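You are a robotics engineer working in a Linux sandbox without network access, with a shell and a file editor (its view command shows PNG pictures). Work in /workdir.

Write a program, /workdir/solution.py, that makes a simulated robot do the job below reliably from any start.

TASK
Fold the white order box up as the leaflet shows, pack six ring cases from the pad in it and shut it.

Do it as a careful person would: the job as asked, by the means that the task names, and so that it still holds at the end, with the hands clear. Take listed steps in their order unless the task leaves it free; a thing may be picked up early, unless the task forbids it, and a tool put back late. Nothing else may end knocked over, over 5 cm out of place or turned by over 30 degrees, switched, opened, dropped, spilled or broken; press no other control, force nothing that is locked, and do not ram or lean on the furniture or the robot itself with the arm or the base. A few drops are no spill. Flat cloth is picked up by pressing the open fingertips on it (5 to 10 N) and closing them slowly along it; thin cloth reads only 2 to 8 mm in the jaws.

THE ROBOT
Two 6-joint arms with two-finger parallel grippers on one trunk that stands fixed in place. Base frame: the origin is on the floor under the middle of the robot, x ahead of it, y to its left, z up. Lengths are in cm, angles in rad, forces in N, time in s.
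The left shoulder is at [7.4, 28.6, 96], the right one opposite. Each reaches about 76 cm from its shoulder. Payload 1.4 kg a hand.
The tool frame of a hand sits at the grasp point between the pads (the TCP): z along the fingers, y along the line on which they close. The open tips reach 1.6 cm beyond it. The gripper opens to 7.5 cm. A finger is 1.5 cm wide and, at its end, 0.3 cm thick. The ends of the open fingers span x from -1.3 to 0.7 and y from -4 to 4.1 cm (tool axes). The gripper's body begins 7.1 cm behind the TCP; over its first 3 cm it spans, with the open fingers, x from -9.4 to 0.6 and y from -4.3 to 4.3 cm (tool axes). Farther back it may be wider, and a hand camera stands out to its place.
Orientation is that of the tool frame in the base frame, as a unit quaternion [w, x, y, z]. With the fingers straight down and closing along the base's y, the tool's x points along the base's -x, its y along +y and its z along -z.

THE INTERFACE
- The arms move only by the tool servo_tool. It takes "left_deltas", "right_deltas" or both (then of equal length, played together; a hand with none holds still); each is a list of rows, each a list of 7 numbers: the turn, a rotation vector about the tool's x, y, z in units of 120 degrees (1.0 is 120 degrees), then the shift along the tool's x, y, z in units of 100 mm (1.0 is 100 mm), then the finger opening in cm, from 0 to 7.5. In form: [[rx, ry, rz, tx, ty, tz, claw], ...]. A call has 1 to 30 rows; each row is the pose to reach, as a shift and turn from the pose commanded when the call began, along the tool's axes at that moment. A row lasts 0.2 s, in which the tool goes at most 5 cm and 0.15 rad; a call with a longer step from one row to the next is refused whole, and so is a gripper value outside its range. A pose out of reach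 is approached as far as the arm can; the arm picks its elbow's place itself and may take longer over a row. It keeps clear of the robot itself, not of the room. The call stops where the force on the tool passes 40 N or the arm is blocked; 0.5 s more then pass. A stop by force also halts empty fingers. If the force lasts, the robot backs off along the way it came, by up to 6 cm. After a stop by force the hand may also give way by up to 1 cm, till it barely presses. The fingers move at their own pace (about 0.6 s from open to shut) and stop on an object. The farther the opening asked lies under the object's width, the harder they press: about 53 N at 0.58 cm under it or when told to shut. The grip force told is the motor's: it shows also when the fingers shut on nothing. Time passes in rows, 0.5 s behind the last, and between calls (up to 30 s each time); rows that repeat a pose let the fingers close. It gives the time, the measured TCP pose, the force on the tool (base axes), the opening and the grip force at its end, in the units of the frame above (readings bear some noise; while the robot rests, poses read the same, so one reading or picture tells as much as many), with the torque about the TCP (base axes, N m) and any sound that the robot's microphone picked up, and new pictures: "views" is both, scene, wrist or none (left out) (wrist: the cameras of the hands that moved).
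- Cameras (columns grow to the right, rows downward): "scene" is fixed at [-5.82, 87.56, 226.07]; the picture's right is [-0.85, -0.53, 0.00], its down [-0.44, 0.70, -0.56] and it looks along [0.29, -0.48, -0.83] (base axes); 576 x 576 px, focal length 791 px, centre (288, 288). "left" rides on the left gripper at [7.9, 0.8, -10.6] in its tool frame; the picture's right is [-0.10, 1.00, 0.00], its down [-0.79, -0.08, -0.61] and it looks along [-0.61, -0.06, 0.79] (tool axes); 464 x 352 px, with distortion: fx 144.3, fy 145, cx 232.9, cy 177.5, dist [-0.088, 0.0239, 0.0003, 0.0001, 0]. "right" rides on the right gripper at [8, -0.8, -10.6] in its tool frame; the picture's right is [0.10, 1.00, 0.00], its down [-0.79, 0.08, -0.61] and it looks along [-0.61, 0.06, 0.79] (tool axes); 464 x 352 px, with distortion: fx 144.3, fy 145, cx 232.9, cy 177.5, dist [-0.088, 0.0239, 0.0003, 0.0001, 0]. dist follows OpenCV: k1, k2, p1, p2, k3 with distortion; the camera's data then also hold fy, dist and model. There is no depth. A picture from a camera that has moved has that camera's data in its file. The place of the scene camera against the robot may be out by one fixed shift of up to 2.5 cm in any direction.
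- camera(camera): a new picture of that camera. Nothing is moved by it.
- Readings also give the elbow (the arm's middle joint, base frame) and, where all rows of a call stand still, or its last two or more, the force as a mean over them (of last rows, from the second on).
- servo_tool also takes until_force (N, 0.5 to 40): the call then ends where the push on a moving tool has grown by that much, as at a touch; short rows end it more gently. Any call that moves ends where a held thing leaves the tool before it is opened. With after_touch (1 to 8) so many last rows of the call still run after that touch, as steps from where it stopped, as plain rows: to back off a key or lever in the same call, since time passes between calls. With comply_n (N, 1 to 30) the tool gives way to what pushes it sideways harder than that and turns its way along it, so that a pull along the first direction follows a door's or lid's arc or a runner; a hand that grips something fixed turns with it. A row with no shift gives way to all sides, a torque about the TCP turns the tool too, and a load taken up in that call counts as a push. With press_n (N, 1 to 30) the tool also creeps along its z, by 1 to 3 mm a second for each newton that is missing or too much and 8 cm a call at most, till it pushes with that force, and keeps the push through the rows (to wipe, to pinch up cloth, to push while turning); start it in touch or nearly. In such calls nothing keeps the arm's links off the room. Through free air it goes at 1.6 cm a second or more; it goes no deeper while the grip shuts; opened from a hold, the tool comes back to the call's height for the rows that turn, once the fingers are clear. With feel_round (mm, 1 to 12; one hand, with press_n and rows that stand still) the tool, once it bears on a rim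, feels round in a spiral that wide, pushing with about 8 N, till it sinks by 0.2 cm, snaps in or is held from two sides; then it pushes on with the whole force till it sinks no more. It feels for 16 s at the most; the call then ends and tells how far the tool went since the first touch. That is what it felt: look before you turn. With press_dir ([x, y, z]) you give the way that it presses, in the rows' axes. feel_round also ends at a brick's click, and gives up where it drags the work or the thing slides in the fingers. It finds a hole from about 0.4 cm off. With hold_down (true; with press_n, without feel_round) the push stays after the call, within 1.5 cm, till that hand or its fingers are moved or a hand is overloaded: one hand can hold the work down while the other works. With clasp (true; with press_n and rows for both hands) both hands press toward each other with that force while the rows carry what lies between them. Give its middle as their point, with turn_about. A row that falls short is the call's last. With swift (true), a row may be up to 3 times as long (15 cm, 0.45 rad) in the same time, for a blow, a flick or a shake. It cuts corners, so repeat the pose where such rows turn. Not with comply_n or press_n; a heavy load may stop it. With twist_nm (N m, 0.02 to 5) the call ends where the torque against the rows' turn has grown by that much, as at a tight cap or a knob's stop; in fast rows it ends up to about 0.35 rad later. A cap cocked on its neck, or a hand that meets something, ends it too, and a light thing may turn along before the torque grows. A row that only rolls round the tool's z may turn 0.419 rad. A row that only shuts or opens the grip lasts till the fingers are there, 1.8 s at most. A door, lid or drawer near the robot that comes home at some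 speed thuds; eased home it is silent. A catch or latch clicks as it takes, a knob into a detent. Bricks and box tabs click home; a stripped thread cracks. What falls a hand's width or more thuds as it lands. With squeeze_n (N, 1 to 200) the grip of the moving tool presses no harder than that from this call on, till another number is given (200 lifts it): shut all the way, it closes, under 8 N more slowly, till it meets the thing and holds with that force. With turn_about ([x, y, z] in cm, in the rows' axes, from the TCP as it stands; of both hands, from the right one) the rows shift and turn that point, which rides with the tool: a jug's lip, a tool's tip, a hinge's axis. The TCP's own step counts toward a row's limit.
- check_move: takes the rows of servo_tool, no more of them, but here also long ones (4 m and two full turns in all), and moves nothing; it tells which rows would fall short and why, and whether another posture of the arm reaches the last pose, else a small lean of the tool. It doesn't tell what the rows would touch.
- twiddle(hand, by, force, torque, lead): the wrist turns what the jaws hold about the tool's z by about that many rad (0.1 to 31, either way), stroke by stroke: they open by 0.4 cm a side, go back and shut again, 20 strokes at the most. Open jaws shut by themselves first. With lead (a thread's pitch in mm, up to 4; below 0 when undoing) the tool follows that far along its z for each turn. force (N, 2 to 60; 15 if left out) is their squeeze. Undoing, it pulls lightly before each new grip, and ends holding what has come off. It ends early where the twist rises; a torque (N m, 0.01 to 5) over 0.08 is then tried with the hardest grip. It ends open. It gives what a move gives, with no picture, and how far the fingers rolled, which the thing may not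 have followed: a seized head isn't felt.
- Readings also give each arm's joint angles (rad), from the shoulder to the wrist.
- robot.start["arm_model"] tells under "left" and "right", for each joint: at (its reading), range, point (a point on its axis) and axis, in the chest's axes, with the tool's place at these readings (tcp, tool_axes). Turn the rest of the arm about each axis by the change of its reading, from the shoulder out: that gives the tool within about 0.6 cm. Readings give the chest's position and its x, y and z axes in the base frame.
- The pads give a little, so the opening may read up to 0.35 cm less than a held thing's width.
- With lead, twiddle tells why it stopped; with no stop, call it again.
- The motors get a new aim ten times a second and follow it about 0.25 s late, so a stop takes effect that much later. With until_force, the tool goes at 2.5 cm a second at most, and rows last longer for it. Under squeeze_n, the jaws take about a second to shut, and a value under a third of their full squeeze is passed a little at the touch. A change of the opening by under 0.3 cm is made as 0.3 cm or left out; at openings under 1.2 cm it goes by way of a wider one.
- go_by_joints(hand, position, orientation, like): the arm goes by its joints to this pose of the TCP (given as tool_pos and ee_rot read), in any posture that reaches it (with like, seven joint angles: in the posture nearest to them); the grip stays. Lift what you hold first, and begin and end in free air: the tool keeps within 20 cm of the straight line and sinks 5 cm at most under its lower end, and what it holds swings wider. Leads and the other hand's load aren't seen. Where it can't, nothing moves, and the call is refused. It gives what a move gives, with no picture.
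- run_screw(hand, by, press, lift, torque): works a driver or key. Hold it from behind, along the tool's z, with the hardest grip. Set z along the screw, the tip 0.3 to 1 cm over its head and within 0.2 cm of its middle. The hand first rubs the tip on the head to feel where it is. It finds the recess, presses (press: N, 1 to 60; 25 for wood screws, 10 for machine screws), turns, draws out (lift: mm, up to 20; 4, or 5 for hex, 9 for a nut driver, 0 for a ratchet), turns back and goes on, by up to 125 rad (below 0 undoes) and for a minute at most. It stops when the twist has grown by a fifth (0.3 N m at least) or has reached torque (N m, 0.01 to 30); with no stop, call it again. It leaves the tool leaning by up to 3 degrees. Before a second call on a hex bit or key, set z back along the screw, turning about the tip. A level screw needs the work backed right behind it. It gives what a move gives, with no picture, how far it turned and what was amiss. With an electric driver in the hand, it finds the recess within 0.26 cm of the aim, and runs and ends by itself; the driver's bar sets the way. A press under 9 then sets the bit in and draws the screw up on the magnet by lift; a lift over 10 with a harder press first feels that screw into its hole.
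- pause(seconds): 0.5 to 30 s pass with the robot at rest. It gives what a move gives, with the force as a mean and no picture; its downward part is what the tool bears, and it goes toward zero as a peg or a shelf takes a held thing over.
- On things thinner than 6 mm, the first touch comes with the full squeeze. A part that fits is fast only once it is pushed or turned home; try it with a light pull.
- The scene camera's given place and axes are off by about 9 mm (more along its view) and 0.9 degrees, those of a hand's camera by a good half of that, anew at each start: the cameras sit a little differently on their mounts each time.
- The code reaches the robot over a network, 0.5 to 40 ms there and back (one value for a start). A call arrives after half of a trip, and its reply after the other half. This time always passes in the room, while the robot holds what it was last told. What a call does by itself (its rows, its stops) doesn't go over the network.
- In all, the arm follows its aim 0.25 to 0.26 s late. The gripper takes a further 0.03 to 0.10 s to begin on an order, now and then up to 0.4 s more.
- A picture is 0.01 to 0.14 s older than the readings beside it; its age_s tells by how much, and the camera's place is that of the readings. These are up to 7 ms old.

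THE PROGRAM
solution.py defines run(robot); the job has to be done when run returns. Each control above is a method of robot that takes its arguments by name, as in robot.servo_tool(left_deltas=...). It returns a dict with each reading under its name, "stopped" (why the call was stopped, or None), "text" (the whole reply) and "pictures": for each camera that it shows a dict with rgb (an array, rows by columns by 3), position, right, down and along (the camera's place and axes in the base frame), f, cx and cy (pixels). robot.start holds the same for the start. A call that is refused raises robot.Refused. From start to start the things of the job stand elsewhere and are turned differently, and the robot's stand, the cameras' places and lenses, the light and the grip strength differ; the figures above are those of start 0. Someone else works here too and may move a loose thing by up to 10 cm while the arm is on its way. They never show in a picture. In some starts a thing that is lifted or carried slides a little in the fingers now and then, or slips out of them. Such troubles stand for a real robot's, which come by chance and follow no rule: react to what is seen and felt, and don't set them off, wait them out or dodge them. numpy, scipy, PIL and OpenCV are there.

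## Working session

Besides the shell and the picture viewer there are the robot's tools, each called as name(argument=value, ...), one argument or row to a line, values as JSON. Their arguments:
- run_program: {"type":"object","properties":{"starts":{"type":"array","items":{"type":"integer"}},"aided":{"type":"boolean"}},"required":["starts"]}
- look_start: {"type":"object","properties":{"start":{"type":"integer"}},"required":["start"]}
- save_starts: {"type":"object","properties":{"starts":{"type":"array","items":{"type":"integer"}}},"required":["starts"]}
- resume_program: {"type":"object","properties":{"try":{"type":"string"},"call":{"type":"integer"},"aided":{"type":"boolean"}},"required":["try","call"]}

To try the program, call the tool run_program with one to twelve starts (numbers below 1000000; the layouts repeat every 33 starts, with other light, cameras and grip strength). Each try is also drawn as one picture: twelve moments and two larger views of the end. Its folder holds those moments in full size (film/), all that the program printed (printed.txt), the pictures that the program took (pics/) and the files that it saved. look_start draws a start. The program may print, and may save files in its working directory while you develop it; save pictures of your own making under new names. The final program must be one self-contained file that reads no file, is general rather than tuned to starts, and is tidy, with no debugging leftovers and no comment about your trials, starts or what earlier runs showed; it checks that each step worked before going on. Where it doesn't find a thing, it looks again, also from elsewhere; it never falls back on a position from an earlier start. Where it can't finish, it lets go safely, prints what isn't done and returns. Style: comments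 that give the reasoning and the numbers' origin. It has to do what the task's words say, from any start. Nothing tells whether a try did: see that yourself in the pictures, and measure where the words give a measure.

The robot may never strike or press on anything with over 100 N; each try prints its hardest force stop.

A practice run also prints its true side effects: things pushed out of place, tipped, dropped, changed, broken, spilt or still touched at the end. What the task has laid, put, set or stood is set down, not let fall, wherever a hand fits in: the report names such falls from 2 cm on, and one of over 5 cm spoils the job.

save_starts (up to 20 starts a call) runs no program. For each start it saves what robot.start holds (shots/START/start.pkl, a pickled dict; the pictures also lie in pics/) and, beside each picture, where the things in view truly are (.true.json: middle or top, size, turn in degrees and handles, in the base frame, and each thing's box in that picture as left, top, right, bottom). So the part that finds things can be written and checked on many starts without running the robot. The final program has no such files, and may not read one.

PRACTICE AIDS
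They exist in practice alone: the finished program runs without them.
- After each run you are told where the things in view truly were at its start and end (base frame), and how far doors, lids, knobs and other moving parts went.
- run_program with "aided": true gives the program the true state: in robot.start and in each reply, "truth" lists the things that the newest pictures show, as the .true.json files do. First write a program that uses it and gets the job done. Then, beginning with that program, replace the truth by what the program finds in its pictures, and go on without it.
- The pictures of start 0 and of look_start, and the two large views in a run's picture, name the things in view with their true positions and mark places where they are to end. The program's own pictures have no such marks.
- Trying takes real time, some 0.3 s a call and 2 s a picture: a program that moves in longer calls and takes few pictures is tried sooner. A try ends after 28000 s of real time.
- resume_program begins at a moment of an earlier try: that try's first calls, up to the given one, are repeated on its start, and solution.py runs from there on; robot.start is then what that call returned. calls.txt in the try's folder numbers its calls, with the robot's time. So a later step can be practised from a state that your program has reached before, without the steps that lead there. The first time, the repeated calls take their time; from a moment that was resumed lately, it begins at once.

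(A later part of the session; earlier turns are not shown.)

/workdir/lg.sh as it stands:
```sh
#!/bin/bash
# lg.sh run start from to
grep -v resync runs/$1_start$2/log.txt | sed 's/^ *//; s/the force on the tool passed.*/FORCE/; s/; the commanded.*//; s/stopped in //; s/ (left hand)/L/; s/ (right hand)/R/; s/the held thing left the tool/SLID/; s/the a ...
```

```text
truly, at the start (base frame, cm): white order box middle [46.6, 16.0, 75.1], turned 19.0 degrees; ring case middle [48.4, -22.4, 76.9], turned -37.0 degrees; white order box inside top [46.5, 16.1, 75.3], turned 19.0 degrees; ring case middle [60.0, -21.3, 76.9], turned -38.0 degrees; ring case middle [54.4, -27.7, 76.9], turned -41.0 degrees; ring case middle [54.1, -16.0, 76.9], turned -45.0 degrees; ring case middle [48.8, -34.0, 76.9], turned -46.0 degrees; ring case middle [42.8, -28.7, 76.9], turned -39.0 degrees; white order box left side middle [34.7, 11.8, 75.1], turned to 0.0 degrees (shut 90.0, open 0.0); white order box left front ear middle [38.2, 1.7, 75.1], turned to -0.0 degrees (shut 90.0, open 0.0); white order box left back ear middle [31.2, 21.8, 75.1], turned to 0.0 degrees (shut 90.0, open 0.0); white order box front wall middle [50.1, 5.9, 75.1], turned to -0.0 degrees (shut 90.0, open 0.0); white order box wall top middle [51.0, 3.3, 75.1], turned to 0.0 degrees (shut 90.0, open 0.0); white order box inner wall middle [51.9, 0.7, 75.1], turned to 0.0 degrees (shut 90.0, open 0.0); pink mould half middle [42.5, -45.0, 75.8], turned -84.0 degrees; white order box back wall middle [43.1, 26.0, 75.1], turned to -0.0 degrees (shut 90.0, open 0.0)
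truly, at the end (base frame, cm): white order box middle [39.3, 3.7, 75.1], turned 0.0 degrees; ring case middle [45.1, 6.7, 76.6], turned -90.0 degrees; white order box inside top [39.3, 3.8, 75.3], turned 0.0 degrees; ring case middle [39.3, 6.6, 76.6], turned -90.0 degrees; ring case middle [34.1, 6.6, 76.6], turned -89.0 degrees; ring case middle [44.9, 0.4, 76.6], turned -90.0 degrees; ring case middle [39.1, 0.5, 76.6], turned -90.0 degrees; ring case middle [33.9, 0.5, 76.6], turned -89.0 degrees; pink mould half middle [42.5, -45.0, 75.8], turned -84.0 degrees; yellow mould half middle [55.5, -45.0, 75.8], turned -95.0 degrees; pad middle [51.4, -25.0, 75.3], turned -42.0 degrees; white order box left back ear middle [31.9, 11.3, 77.6], turned to 92.5 degrees (shut 90.0, open 0.0); white order box back wall middle [39.3, 11.9, 77.6], turned to 87.9 degrees (shut 90.0, open 0.0); mould clamp middle [50.5, -60.0, 78.8], turned -90.0 degrees; perforated flask middle [55.5, 62.0, 82.5], turned -90.0 degrees; white order box right back ear middle [46.7, 11.5, 77.6], turned to 91.3 degrees (shut 90.0, open 0.0)
truly, parts that move: white order box left side turns from 90 (shut) to 0 (open) degrees: 0 at the start, 0 to 148.5 on the way, 89.9 at the end; white order box left front ear turns from 90 (shut) to 0 (open) degrees: -0 at the start, -28.1 to 158.7 on the way, 89.6 at the end; white order box left back ear turns from 90 (shut) to 0 (open) degrees: 0 at the start, -28.4 to 172 on the way, 92.5 at the end; white order box front wall turns from 90 (shut) to 0 (open) degrees: -0 at the start, -0.8 to 90.6 on the way, 89.5 at the end; white order box wall top turns from 90 (shut) to 0 (open) degrees: 0 at the start, -0.5 to 82 on the way, 79.9 at the end; white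 order box inner wall turns from 90 (shut) to 0 (open) degrees: 0 at the start, 0 to 138.5 on the way, 99.1 at the end; white order box back wall turns from 90 (shut) to 0 (open) degrees: -0 at the start, -1.4 to 90.7 on the way, 87.9 at the end; white order box left lid wing turns from 90 (shut) to 0 (open) degrees: 0 at the start, 0 to 158.6 on the way, 89.8 at the end

start 163: the program ran to its end; ended at 1525 s after 1247 calls; force stops 0; side effects: none; picture: runs/103_start163/film.png
truly, at the start (base frame, cm): white order box middle [40.8, 15.2, 75.1], turned 35.0 degrees; ring case middle [35.0, -14.0, 76.9], turned 109.0 degrees; white order box inside top [40.7, 15.4, 75.3], turned 35.0 degrees; ring case middle [51.4, -9.6, 76.9], turned 101.0 degrees; ring case middle [37.0, -21.7, 76.9], turned 102.0 degrees; ring case middle [43.2, -11.8, 76.9], turned 106.0 degrees; ring case middle [53.5, -17.3, 76.9], turned 108.0 degrees; ring case middle [45.3, -19.5, 76.9], turned 110.0 degrees; white order box left side middle [30.5, 8.0, 75.1], turned to 0.0 degrees (shut 90.0, open 0.0); white order box left back ear middle [24.4, 16.6, 75.1], turned to 0.0 degrees (shut 90.0, open 0.0); pad middle [44.2, -15.6, 75.3], turned 105.0 degrees; white order box back wall middle [34.7, 23.9, 75.1], turned to -0.0 degrees (shut 90.0, open 0.0); white order box left front ear middle [36.7, -0.8, 75.1], turned to -0.0 degrees (shut 90.0, open 0.0); white order box front wall middle [46.9, 6.5, 75.1], turned to -0.0 degrees (shut 90.0, open 0.0); pink mould half middle [37.5, -35.0, 75.8], turned -84.0 degrees; white order box left lid wing middle [19.3, 25.8, 75.1], turned to 0.0 degrees (shut 90.0, open 0.0)
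truly, at the end (base frame, cm): white order box middle [36.0, 7.7, 75.1], turned -9.0 degrees; ring case middle [42.0, 9.9, 76.6], turned 82.0 degrees; white order box inside top [36.0, 7.8, 75.3], turned -9.0 degrees; ring case middle [36.6, 10.5, 76.6], turned 82.0 degrees; ring case middle [31.5, 11.2, 76.6], turned 82.0 degrees; ring case middle [40.9, 3.8, 76.6], turned 81.0 degrees; ring case middle [35.7, 4.6, 76.6], turned 81.0 degrees; ring case middle [30.1, 5.4, 76.6], turned 81.0 degrees; pink mould half middle [37.5, -35.0, 75.8], turned -84.0 degrees; mould clamp middle [45.5, -50.0, 78.8], turned -90.0 degrees; yellow mould half middle [50.5, -35.0, 75.8], turned -95.0 degrees; white order box left back ear middle [29.8, 16.4, 77.6], turned to 92.6 degrees (shut 90.0, open 0.0); white order box back wall middle [37.3, 15.8, 77.6], turned to 87.9 degrees (shut 90.0, open 0.0); locating pin middle [33.0, -63.5, 76.6], turned -90.0 degrees; spacer middle [37.2, -64.5, 76.7], turned -90.0 degrees; thumb nut middle [41.7, -64.5, 77.0], turned -90.0 degrees
truly, parts that move: white order box left side turns from 90 (shut) to 0 (open) degrees: 0 at the start, 0 to 145.6 on the way, 89.7 at the end; white order box left back ear turns from 90 (shut) to 0 (open) degrees: 0 at the start, -21.3 to 172 on the way, 92.6 at the end; white order box back wall turns from 90 (shut) to 0 (open) degrees: -0 at the start, -1.1 to 90.9 on the way, 87.9 at the end; white order box left front ear turns from 90 (shut) to 0 (open) degrees: -0 at the start, -21 to 165.5 on the way, 89.6 at the end; white order box front wall turns from 90 (shut) to 0 (open) degrees: -0 at the start, -1.2 to 90.6 on the way, 89.5 at the end; white order box left lid wing turns from 90 (shut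) to 0 (open) degrees: 0 at the start, 0 to 158.9 on the way, 90 at the end; white order box right lid wing turns from 90 (shut) to 0 (open) degrees: 0 at the start, 0 to 143.4 on the way, 89.2 at the end; white order box lid turns from 90 (shut) to 0 (open) degrees: -0 at the start, -0.6 to 93.3 on the way, 93.3 at the end
Setback in raising the sides: the box is not to be seen.
Setback in creasing the lid: the box could not be put in a place to work at.

start 164: the program ran to its end; ended at 1158 s after 808 calls; force stops 1, the hardest at 40 N; side effects: none; picture: runs/103_start164/film.png
truly, at the start (base frame, cm): white order box middle [39.9, 22.5, 75.1], turned 18.0 degrees; ring case middle [42.0, -10.2, 76.9], turned 117.0 degrees; white order box inside top [39.8, 22.7, 75.3], turned 18.0 degrees; ring case middle [49.9, -6.9, 76.9], turned 115.0 degrees; ring case middle [31.1, -6.0, 76.9], turned 116.0 degrees; ring case middle [39.0, -2.8, 76.9], turned 113.0 degrees; ring case middle [34.2, -13.4, 76.9], turned 109.0 degrees; ring case middle [46.8, 0.5, 76.9], turned 108.0 degrees; white order box left side middle [27.9, 18.7, 75.1], turned to 0.0 degrees (shut 90.0, open 0.0); white order box left back ear middle [24.7, 28.8, 75.1], turned to 0.0 degrees (shut 90.0, open 0.0); white order box back wall middle [36.6, 32.7, 75.1], turned to -0.0 degrees (shut 90.0, open 0.0); white order box left front ear middle [31.1, 8.5, 75.1], turned to -0.0 degrees (shut 90.0, open 0.0); white order box front wall middle [43.1, 12.4, 75.1], turned to -0.0 degrees (shut 90.0, open 0.0); white order box wall top middle [44.0, 9.8, 75.1], turned to 0.0 degrees (shut 90.0, open 0.0); white order box inner wall middle [44.8, 7.2, 75.1],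 turned to 0.0 degrees (shut 90.0, open 0.0); white order box right side middle [51.9, 26.4, 75.1], turned to -0.0 degrees (shut 90.0, open 0.0)
truly, at the end (base frame, cm): white order box middle [36.9, 14.9, 75.1], turned -11.0 degrees; white order box inside top [36.9, 15.1, 75.3], turned -11.0 degrees; ring case middle [31.7, 18.2, 76.6], turned 167.0 degrees; ring case middle [41.6, 10.7, 76.6], turned 168.0 degrees; ring case middle [36.3, 12.0, 76.6], turned 168.0 degrees; ring case middle [30.8, 13.2, 76.6], turned 168.0 degrees; pink mould half middle [37.5, -30.0, 75.8], turned -84.0 degrees; white order box left back ear middle [31.1, 23.9, 77.6], turned to 93.0 degrees (shut 90.0, open 0.0); white order box back wall middle [38.5, 23.0, 77.6], turned to 87.9 degrees (shut 90.0, open 0.0); mould clamp middle [45.5, -45.0, 78.8], turned -90.0 degrees; locating pin middle [33.0, -58.5, 76.6], turned -90.0 degrees; white order box left lid wing middle [27.4, 17.2, 78.0], turned to 89.6 degrees (shut 90.0, open 0.0); white order box lid middle [37.0, 15.6, 79.9], turned to 93.4 degrees (shut 90.0, open 0.0); white order box left side middle [26.9, 16.9, 77.6], turned to 89.8 degrees (shut 90.0, open 0.0); spacer middle [37.2, -59.5, 76.7], turned -90.0 degrees; white order box right back ear middle [45.6, 21.0, 77.6], turned to 93.0 degrees (shut 90.0, open 0.0)
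truly, parts that move: white order box left side turns from 90 (shut) to 0 (open) degrees: 0 at the start, 0 to 142.9 on the way, 89.8 at the end; white order box left back ear turns from 90 (shut) to 0 (open) degrees: 0 at the start, -14.3 to 172 on the way, 93 at the end; white order box back wall turns from 90 (shut) to 0 (open) degrees: -0 at the start, -0.6 to 90.8 on the way, 87.9 at the end; white order box left front ear turns from 90 (shut) to 0 (open) degrees: -0 at the start, -14 to 172 on the way, 89.6 at the end; white order box front wall turns from 90 (shut) to 0 (open) degrees: -0 at the start, -0.5 to 90.6 on the way, 89.6 at the end; white order box wall top turns from 90 (shut) to 0 (open) degrees: 0 at the start, -0.5 to 80 on the way, 78 at the end; white order box inner wall turns from 90 (shut) to 0 (open) degrees: 0 at the start, 0 to 128.6 on the way, 100.9 at the end; white order box right side turns from 90 (shut) to 0 (open) degrees: -0 at the start, -0 to 139.8 on the way, 89.7 at the end
```

```bash
cd /workdir
cp -r src src_103; for s in 151 156 154; do echo "== $s"; ./lg.sh 103 $s 1 900 150 | sed -n '/DONE creasing/,$p' | grep -v "case\|BAD" | awk '/DONE raising the back/{p=1} /count/{p=0} !(p&&/ see /)' | head -34 | sed 's/lbe=[^ ]* rbe=[^ ]*//'; done
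```

```text
== 151
DONE creasing the lid #502/752s
#510/757s start_lid
#530/790s see 0.60/731 at 37.2 10.6 -9 err 0.0 0.3 -0.0  bw=14 l=-0 lf=73
#530/790s raise_back
#549/820s see 0.42/578 at 37.7 10.5 -9 err 0.5 0.2 -0.3  bw=37? l=1 lf=66(71)
DONE raising the back wall #549/820s
count [[-5.7, 3.6], [5.3, 3.8], [-0.3, 3.5], [5.8, -2.6]]
#653/948s see 0.52/244 at 37.2 10.5 -9 err 0.0 0.2 -0.1 
#669/967s see 0.59/249 at 37.3 10.6 -9 err 0.1 0.3 -0.3 
#680/977s see 0.52/568 at 37.5 10.5 -9 err 0.3 0.2 -0.4 bw=37? l=1 lf=66(71)
count [[-5.6, 3.6], [5.3, 3.7], [5.8, -2.6], [-0.3, 3.4], [-0.1, -2.5], [-5.7, -2.6]]
DONE packing #688/986s
#689/989s shut_lid
tuck [ 0.2 -0.8  6.3] bw=91 l=83 lf=55 llw=89 rlw=90 mv [ 0.5 -1.7]
#718/1042s see 0.41/494 at 34.7 9.6 -11 err 0.3 -0.0 0.2 bw=44 l=19(45) lf=81(56)
#726/1050s see 0.48/448 at 34.8 10.3 -11 err 0.4 0.7 -0.1 bw=59? l=23? lf=75(56)
#735/1076s shut_lid
tuck [-0.6 -0.6  6.2] bw=86 l=86 lf=40 llw=89 rlw=90 mv [-0.2  1.4]
#774/1144s see 0.47/1016 at 33.2 12.1 -13 err 0.3 0.0 -0.3 bw=50? l=52 lf=39(36)
#785/1174s shut_lid
tuck [-0.4 -0.7  6.1] bw=86 l=86 lf=31 llw=89 rlw=90 mv [-0.3  1.6]
#814/1225s see 0.43/518 at 32.5 15.3 -15 err 0.6 0.8 0.2 bw=58? l=48(53) lf=35
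#832/1270s shut_lid
tuck [-0.4 -0.7  6. ] bw=88 l=87 lf=28 llw=89 rlw=90 mv [-0.3  1.4]
#881/1366s shut_lid
cannot shut_lid the lid flap is out of reach #895/1366sright hand would fall short: row 4, 5, 6, 7, 8, 9 (row 4: the arm would meet the robot's body; 
place 31.61 16.76 -17.75 -> 41.0 8.26 0
SETBACK the box is not to be seen #895/1366sright hand would fall short: row 4, 5, 6, 7, 8, 9 (row 4: the arm would meet the robot's body; short by 2.
#926/1410s shut_lid
cannot shut_lid the lid flap is out of reach #940/1410sright hand would fall short: row 4, 5, 6, 7, 8, 9 (row 4: the arm would meet the robot's body; 
place 31.61 16.76 -17.75 -> 41.0 8.26 0
SETBACK the box is not to be seen #940/1410sright hand would fall short: row 4, 5, 6, 7, 8, 9 (row 4: the arm would meet the robot's body; short by 2.
#972/1456s shut_lid
cannot shut_lid the lid flap is out of reach #986/1456sright hand would fall short: row 4, 5, 6, 7, 8, 9 (row 4: the arm would meet the robot's body; 
== 156
DONE creasing the lid #530/773s
place 34.25 12.89 -16.85 -> 41.0 8.06 0
#541/776s carry
#541/776s carry
#555/797s see 0.60/657 at 37.5 10.7 -9 err -0.0 0.2 0.7  llw=91 rlw=90? lf=72
#563/800s start_lid
#583/834s see 0.62/698 at 37.6 10.9 -9 err 0.1 0.3 0.9  bw=16 l=-2 lf=74
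#583/834s raise_back
#601/860s see 0.45/565 at 38.0 10.8 -10 err 0.5 0.2 -0.1  bw=38? l=-0 lf=63(71)
DONE raising the back wall #601/860s
count [[5.7, 3.4], [-5.7, 3.2], [-0.1, 3.0], [0.1, -3.1], [5.7, -2.9], [-5.3, -3.0]]
DONE packing #717/1001s
#718/1005s shut_lid
tuck [ 0.2 -0.6  6.2] bw=91 l=83 lf=55 llw=90 rlw=87 mv [ 0.6 -2.1]
#756/1072s see 0.40/587 at 35.3 10.3 -8 err 0.4 0.6 0.1 bw=50? l=38(45) lf=63(56)
#765/1082s see 0.48/457 at 35.2 9.8 -8 err 0.3 0.1 -0.3 bw=48? l=36(45) lf=66(56)
#775/1114s shut_lid
tuck [-0.7 -0.6  6.2] bw=90 l=86 lf=39 llw=90 rlw=88 mv [-0.3  1.4]
#815/1182s see 0.43/1151 at 33.7 12.6 -11 err 0.4 0.5 0.0 bw=56? l=48(53) lf=40(35)
#826/1222s shut_lid
tuck [-0.7 -0.7  6. ] bw=90 l=86 lf=31 llw=90 rlw=88 mv [-0.2  1.6]
DONE shutting the lid #874/1321s
== 154
DONE creasing the lid #701/1029s
#709/1032s start_lid
#729/1065s see 0.61/623 at 36.8 9.8 -14 err 0.3 0.2 0.7  bw=15 l=-1 lf=72
#729/1065s raise_back
#748/1091s see 0.46/507 at 37.1 9.7 -15 err 0.6 0.1 0.2  bw=37? l=1 lf=64(71)
DONE raising the back wall #748/1091s
STOP right hand out of reach, approached as far as the arm can: row 5 (row 5: the arm would meet the robot's body; short by 0.7 cm and 0.017 rad)
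count [[5.2, 4.1], [-5.2, 3.9], [-0.3, 4.0], [-5.1, -2.3], [0.1, -2.2], [5.6, -2.1]]
DONE packing #874/1247s
#876/1251s shut_lid
tuck [ 0.2 -0.9  6.2] bw=91 l=84 lf=54 llw=90 rlw=87 mv [ 0.4 -2. ]
#915/1318s see 0.41/498 at 35.2 8.9 -10 err 0.6 0.5 0.1 bw=45? l=40? lf=59
#924/1328s see 0.41/486 at 35.2 9.4 -9 err 0.6 1.0 0.7 bw=45? l=42 lf=55
#924/1328s see 0.40/971 at 35.3 9.4 -9 err 0.7 1.0 0.6 bw=49? l=38(43) lf=59
#935/1357s shut_lid
tuck [-0.7 -0.6  6.2] bw=86 l=85 lf=41 llw=90 rlw=88 mv [-0.5  1.6]
#982/1432s see 0.45/403 at 34.5 12.1 -10 err 0.5 0.4 0.7 bw=78(47) l=112(50) lf=52(37)
#1000/1470s shut_lid
tuck [-0.6 -0.8  6. ] bw=86 l=86 lf=29 llw=90 rlw=88 mv [-0.2  1.6]
#1065/1585s shut_lid
tuck [-0.7 -0.6  6. ] bw=84 l=87 lf=31 llw=90 rlw=88 mv [-0.1  1.9]
SETBACK the box is not to be seen #522/775sleft hand would fall short: row 13, 14 (row 13: the arm would meet the robot's body; short by 0.4 cm and 0.
#1140/1714s shut_lid
tuck [-0.4 -0.7  5.9] bw=90 l=87 lf=32 llw=90 rlw=88 mv [-0.6 -0.7]
SETBACK the box is not to be seen #522/775sleft hand would fall short: row 13, 14 (row 13: the arm would meet the robot's body; short by 0.4 cm and 0.
#1217/1844s shut_lid
tuck [-0.6 -0.6  5.9] bw=88 l=88 lf=32 llw=90 rlw=88 mv [-2.6 -0.6]
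#1274/1956s shut_lid
cannot shut_lid the lid flap is out of reach #1288/1956sright hand would fall short: row 4, 5, 6, 7, 8, 9 (row 4: the arm would meet the robot's body;
place 30.05 15.94 -9.33 -> 41.0 6.23 0
#1317/1986s see 0.63/225 at 29.8 14.8 -10 err 0.4 -0.3 1.0 bw=94? l=92(53) lf=60(45)
SETBACK the box is not to be seen #1288/1956sright hand would fall short: row 4, 5, 6, 7, 8, 9 (row 4: the arm would meet the robot's body; short by 2
```

```bash
cd /workdir && ls && wc -l src/*.py && cat mk.sh && cat lg.sh && cat exp40.py
```

```text
__pycache__
coll.py
data.py
dev.py
e1.py
e2.py
e3.py
e4.py
ed.py
exp17.py
exp18.py
exp19.py
exp20.py
exp21.py
exp22.py
exp23.py
exp24.py
exp25.py
exp26.py
exp27.py
exp28.py
exp29.py
exp30.py
exp31.py
exp32.py
exp33.py
exp34.py
exp35.py
exp40.py
exp41.py
exp42.py
exp43.py
exp44.py
exp45.py
exp46.py
exp47.py
lg.sh
lib.py
mk.sh
mock.py
mock2.py
old
pics
runs
sheet.py
shots
solution.py
src
src_083
src_085
src_087
src_090
src_096
src_098
src_099
src_103
start0
t20.py
t21.py
t22.py
t23.py
t3.py
t30.py
t31.py
t40.py
t41.py
t42.py
t43.py
t44.py
t45.py
t50.py
t51.py
t52.py
t53.py
t54.py
t55.py
t56.py
t57.py
t58.py
t60.py
t61.py
t62.py
t63.py
t64.py
t65.py
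t66.py
t67.py
t68.py
t69.py
t70.py
t71.py
t72.py
t73.py
t74.py
t75.py
t76.py
t77.py
t78.py
t79.py
t80.py
t81.py
t82.py
t83.py
t84.py
t85.py
t86.py
t87.py
t88.py
t89.py
t90.py
tmp
tools.py
vis.py
xlib.py
   334 src/a_core.py
   103 src/b_model.py
   142 src/c_vis.py
    99 src/c_wfind.py
   293 src/c_wtrack.py
   137 src/c_xsurvey.py
   230 src/d_crease.py
   187 src/f_tray.py
   162 src/g_lid.py
    61 src/h_pack.py
   420 src/j_job.py
  2168 total
#!/bin/bash
# dev build: library + dev hooks + experiment
cat src/[a-y]_*.py dev.py $1 > solution.py; python3 -m py_compile solution.py
#!/bin/bash
# lg.sh run start from to
grep -v resync runs/$1_start$2/log.txt | sed 's/^ *//; s/the force on the tool passed.*/FORCE/; s/; the commanded.*//; s/stopped in //; s/ (left hand)/L/; s/ (right hand)/R/; s/the held thing left the tool/SLID/; s/the arm was blocked.*/BLOCKED/; s/ !wt=90([0-9]*)//' | sed -n "$3,$4p" | cut -c1-${5:-130}


def run(robot):
    DEV['limit'] = 2000
    try: main(Spy(robot))
    except SystemError as e: print(e)
```

```bash
cd /workdir && cat src/g_lid.py
```

```text
# ----------------------------------------------------------------------------------------------- lid

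def bend_flap(rig, box, lean):
    """Lean the lid's flap in, past upright."""
    c = best_crease(rig, box, 'lid flap', Crease.leaning, 44)
    height, leaning = lean_over(rig, c, 2, min(lean, c.most_lean(Crease.leaning, 56)))
    rig.move(c.arm, *leaning[-1:] * 10)
    report('pressed', rig, c, lean)
    rig.move(c.arm, *leaning[::-1])
    box.angles['lid flap'] = 68
    unclamp(rig, c, height)


def roll_onto(rig, box, name):
    """Start a flat wing: take the lid by its flap and roll the whole box over onto the wing, which stays on the table."""
    arm, s = rig.left, np.sign(LEVEL_CREASES[name][0][0])
    pivot = box.at(s * WING_X, 22)
    need(box.at(s * (WING_X + 3), 22)[0] > rig.edge, f'the {name}')

    def rolled(c, angle):
        tip, R = arm.tip(c.pose(0, c.width - 2.8, 0, 0))
        roll = turn(s * np.radians(angle) * box.axes[:, 1])
        return arm.aim(pivot + roll @ (tip - pivot), roll @ R, 0, -min(6, angle / 2) * UP, box.at(s * 12, 25))

    def most(c):
        if min(map(arm.slack, (c.hover(), c.pose(0, 1, 0, 0)))) < 0.05:
            return -1
        return next((a - 5 for a in range(5, 56, 5) if arm.slack(rolled(c, a)) < 0.05), 55)

    slants = (0, 10, -10, 20, -20, 30, -30, 37, -37)
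    c = max((Crease(arm, box, 'lid flap', flip, -s * 3, slant) for slant in slants for flip in (1, -1)), key=most)
    way = [rolled(c, angle) for angle in np.linspace(0, most(c), 10)]
    need(most(c) >= 35 and rig.clear(arm, way), f'the {name}')
    height = clamp(rig, c, 2.8)
    rig.move(arm, *way, *way[-1:] * 6, *way[::-1])
    unclamp(rig, c, height)


def start_lid(rig, box):
    """Take the lid by its flap and lift its end off the table."""
    c = best_crease(rig, box, 'lid flap', Crease.leaning, 44)
    height, most = c.width - 2, c.most_lean(Crease.leaning, 58)

    def at(angle, lean, gap=0.0, out=0.0):
        R, t = box.folded({'back wall': 0.7 * angle, 'lid': 0.3 * angle}).panel_poses()['lid']
        hinge = R @ [0, FLAP_Y, CARD / 2] + t - c.origin
        r = height + out
        return c.pose(hinge @ c.out - r * sin(lean), hinge[2] + r * cos(lean), lean, gap, OUTER, -angle / 60)

    way = [w for w in (at(angle, angle) for angle in np.linspace(0, most, 10)) if c.arm.slack(w) > 0.02]
    with holding_floor(rig, rig.right, box, 2, 15):
        clamp(rig, c, 2)
        rig.move(c.arm, *way, *way[-1:] * 6, *[at(angle, lean) for angle, lean in ((40, 40), (30, 32), (22, 26), (18, 22), (18, 22))])
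        rig.fly(c.arm, at(18, 10, 1.5), at(18, 0, 2.5, 1), at(18, 0, 4, 2), at(18, 0, 4, 4),
                c.pose(1, 14, 0, 4), c.pose(5, 14, 0, 0))
    box.angles |= {'back wall': 6, 'lid': 0}


def on_lid(arm, box, back, lid, d, lean=45, push=0.0, off=0.0):
    """Waypoint with the shut fingers on the lid's outside, d from its crease, for these angles of the creases."""
    R = hand_axes(box, -22, lean, 0)
    tip, _, normal = touch_from_behind(box.folded({'back wall': back, 'lid': lid}), 'lid', (0, LID_Y + d), R)
    return arm.aim(tip - off * normal, R, 0, push * normal, tip)


def behind_lid(arm, box, Y, z, lean):
    return arm.aim(box.at(0, Y, z), hand_axes(box, -22, lean, 0), 0)


def standing_lid(arm, box):
    """Waypoints that come down behind the lid, get under its end and swing it upright."""
    back, lid = max(box.angles['back wall'], 6), max(box.angles['lid'], 3)
    _, Y, z = box.local(arm.tip(on_lid(arm, box, back, lid, 13, off=0.7))[0])
    z, Y_free = max(z, 0.7), max(Y + 6, 22)
    way = [behind_lid(arm, box, Y_free, max(z + 6, 12), 20), behind_lid(arm, box, Y + 4.5, z + 0.5, 45 if z < 4 else 37), behind_lid(arm, box, Y, z, 45)]
    steps = [(b, l, 13, 0.8) for b, l in np.linspace([back, lid], [max(back, 58), max(lid, 20)], 8)[1:]]
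    steps += [(max(back, b), max(lid, 22), d, push) for b, d, push in ((66, 11.5, 1), (75, 10, 1.2), (84, 8, 1.5))]
    return way + [on_lid(arm, box, b, l, d, push=push) for b, l, d, push in steps]


def raise_back(rig, box):
    """Crease the back wall by pushing it against the ears. The hand then waits behind the lid, which stays half open."""
    arm = rig.left
    way = standing_lid(arm, box) + [on_lid(arm, box, 90, 25, d, push=push) for d, push in ((6, 2), (4, 2.5), *[(3, 3.5)] * 8)]
    away = [behind_lid(arm, box, *place) for place in ((10, 7, 45), (15, 7, 45), (20, 7, 45), (26, 10, 35), (29, 16, 20))]
    with holding_floor(rig, rig.right, box, 2, 15):
        need(rig.clear(arm, way + away), 'the lid')
        rig.travel(arm, way[0])
        rig.move(arm, *way[1:])
        rig.fly(arm, *away)
    box.angles |= {'back wall': 37, 'lid': 3}


def pushing_lid(arm, box, *steps):
    """Waypoints on the lid over an upright back wall, for steps of its angle, the distance from its crease and the push."""
    return [on_lid(arm, box, 90, lid, d, np.interp(lid, [30, 84], [42, 20]), push) for lid, d, push in steps]


def lid_over(arm, box):
    """Waypoints that push the lid over until the flap hangs before the front wall. A push at its middle keeps the back wall up."""
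    back, lid = box.angles['back wall'], box.angles['lid']
    if lid < 25:
        way, steps = standing_lid(arm, box), ((30, 8.5, 1.8), (40, 9, 1.9), (48, 9, 2), (56, 9, 2))
    else:                                       # bent as it is, its wings would land on the ears unless the back wall rises first
        way = [behind_lid(arm, box, 24, 14, 30), behind_lid(arm, box, 16, 7, 42), on_lid(arm, box, back, lid, 1.5, 42, off=1.5)]
        way += [on_lid(arm, box, b, lid, 1.5, 42, push) for b, push in np.linspace([back, 0], [90, 3], 6)]
        steps = [(max(lid, l), d, push) for l, d, push in ((48, 1.5, 3), (52, 3, 2.7), (56, 5, 2.4), (59, 7, 2.2))]
    return way + pushing_lid(arm, box, *steps, (62, 9, 2), (65, 9, 2))


def tucking(arm, box, R, flap):
    """The right hand's ways: to stand before the front wall, to leave there, and four for tucking the flap in."""
    def at(Y, z, press=0.0):
        return arm.aim(box.at(0, Y, z), R, 0, -press * UP)

    def on_flap(lid, angle, r, off=0.0):
        shape = box.folded({'back wall': 90, 'lid': lid, 'lid flap': angle})
        tip, _, normal = touch_from_behind(shape, 'lid flap', (-2, FLAP_Y + r), R)
        return arm.aim(tip - off * normal, R, 0, (angle - flap) / 20 * normal)

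    wall = FRONT_Y - 0.5
    return ([at(wall - 2, z) for z in (9, 4, 1.5)] + [at(wall - 1, 1)] + [at(wall, z) for z in (0.9, 0.9, 0.9, 0.5)] +
            [at(wall, 0.25, press) for press in (0, 4, 8, 12)],
            [at(wall, 0.25, 5), at(wall - 0.3, 1), at(-12, 5)],
            [at(-12, 9), on_flap(66, flap, 3.7, 1.5)] + [on_flap(66, angle, r) for angle, r in np.linspace([flap, 3.7], [118, 3.2], 6)],
            [on_flap(71, 116, 3)], [on_flap(76, 116, 2.3)], [at(-9, 6.5), at(-13, 10)])


def shut_lid(rig, box):
    """The left hand pushes the lid over. The right one first keeps the box from sliding away, then tucks the flap in."""
    left, right = rig.arms
    flap, over, lowered = box.angles['lid flap'], lid_over(left, box), partial(pushing_lid, left, box)
    options = (hand_axes(box, x, y, plate) for y in (-40, -50) for x in (0, -10, -20, -30) for plate in (0, -30))
    R, = need(next(([R] for R in options if rig.clear(right, sum(tucking(right, box, R, flap), []))), None), 'the lid flap')
    home = lowered((90, 9, 5), (90, 9, 8), (90, 9, 10))
    need(rig.clear(left, over + home), 'the lid')
    stop, aside, *_ = tucking(right, box, R, flap)
    rig.travel(right, stop[0])
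    rig.move(right, *stop[1:])
    rig.travel(left, over[0])
    rig.move(left, *np.repeat(over[1:], 3, 0))
    if box.local(left.tip()[0])[2] > 10.3:      # the finger should be 9 cm up by now, so a wing stands on a wall
        rig.move(left, *over[-3::-2], over[0])
        return rig.park(right, left)
    rig.move(right, *np.repeat(aside, 3, 0))
    for flap in (flap, 45):                     # a flap that has missed is flattened on the wall
        *_, tuck, lower, lowest, away = tucking(right, box, R, flap)
        for arm, way in ((right, tuck), (left, lowered((70, 9, 2.5))), (right, lower), (left, lowered((75, 9, 3))),
                         (right, lowest), (left, lowered((81, 9, 4))), (right, away), (left, lowered((86, 9, 4)))):
            rig.move(arm, *np.repeat(way, 3, 0))
        report('tuck', rig, box, True)
        # The finger is 5.7 cm up if the flap has gone in and 7.6 cm if it stands on the wall, where it would be crushed.
        if box.local(left.tip()[0])[2] < 6.9:
            rig.move(left, *np.repeat(home, 3, 0))
            box.angles |= {'back wall': 90, 'lid': 90, 'lid flap': 90}
            break
        rig.move(left, *np.repeat(lowered((74, 9, 2), (65, 9, 1.5)), 4, 0))
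    else:
        box.angles |= SPRUNG_OPEN
    rig.park(right, left)
```

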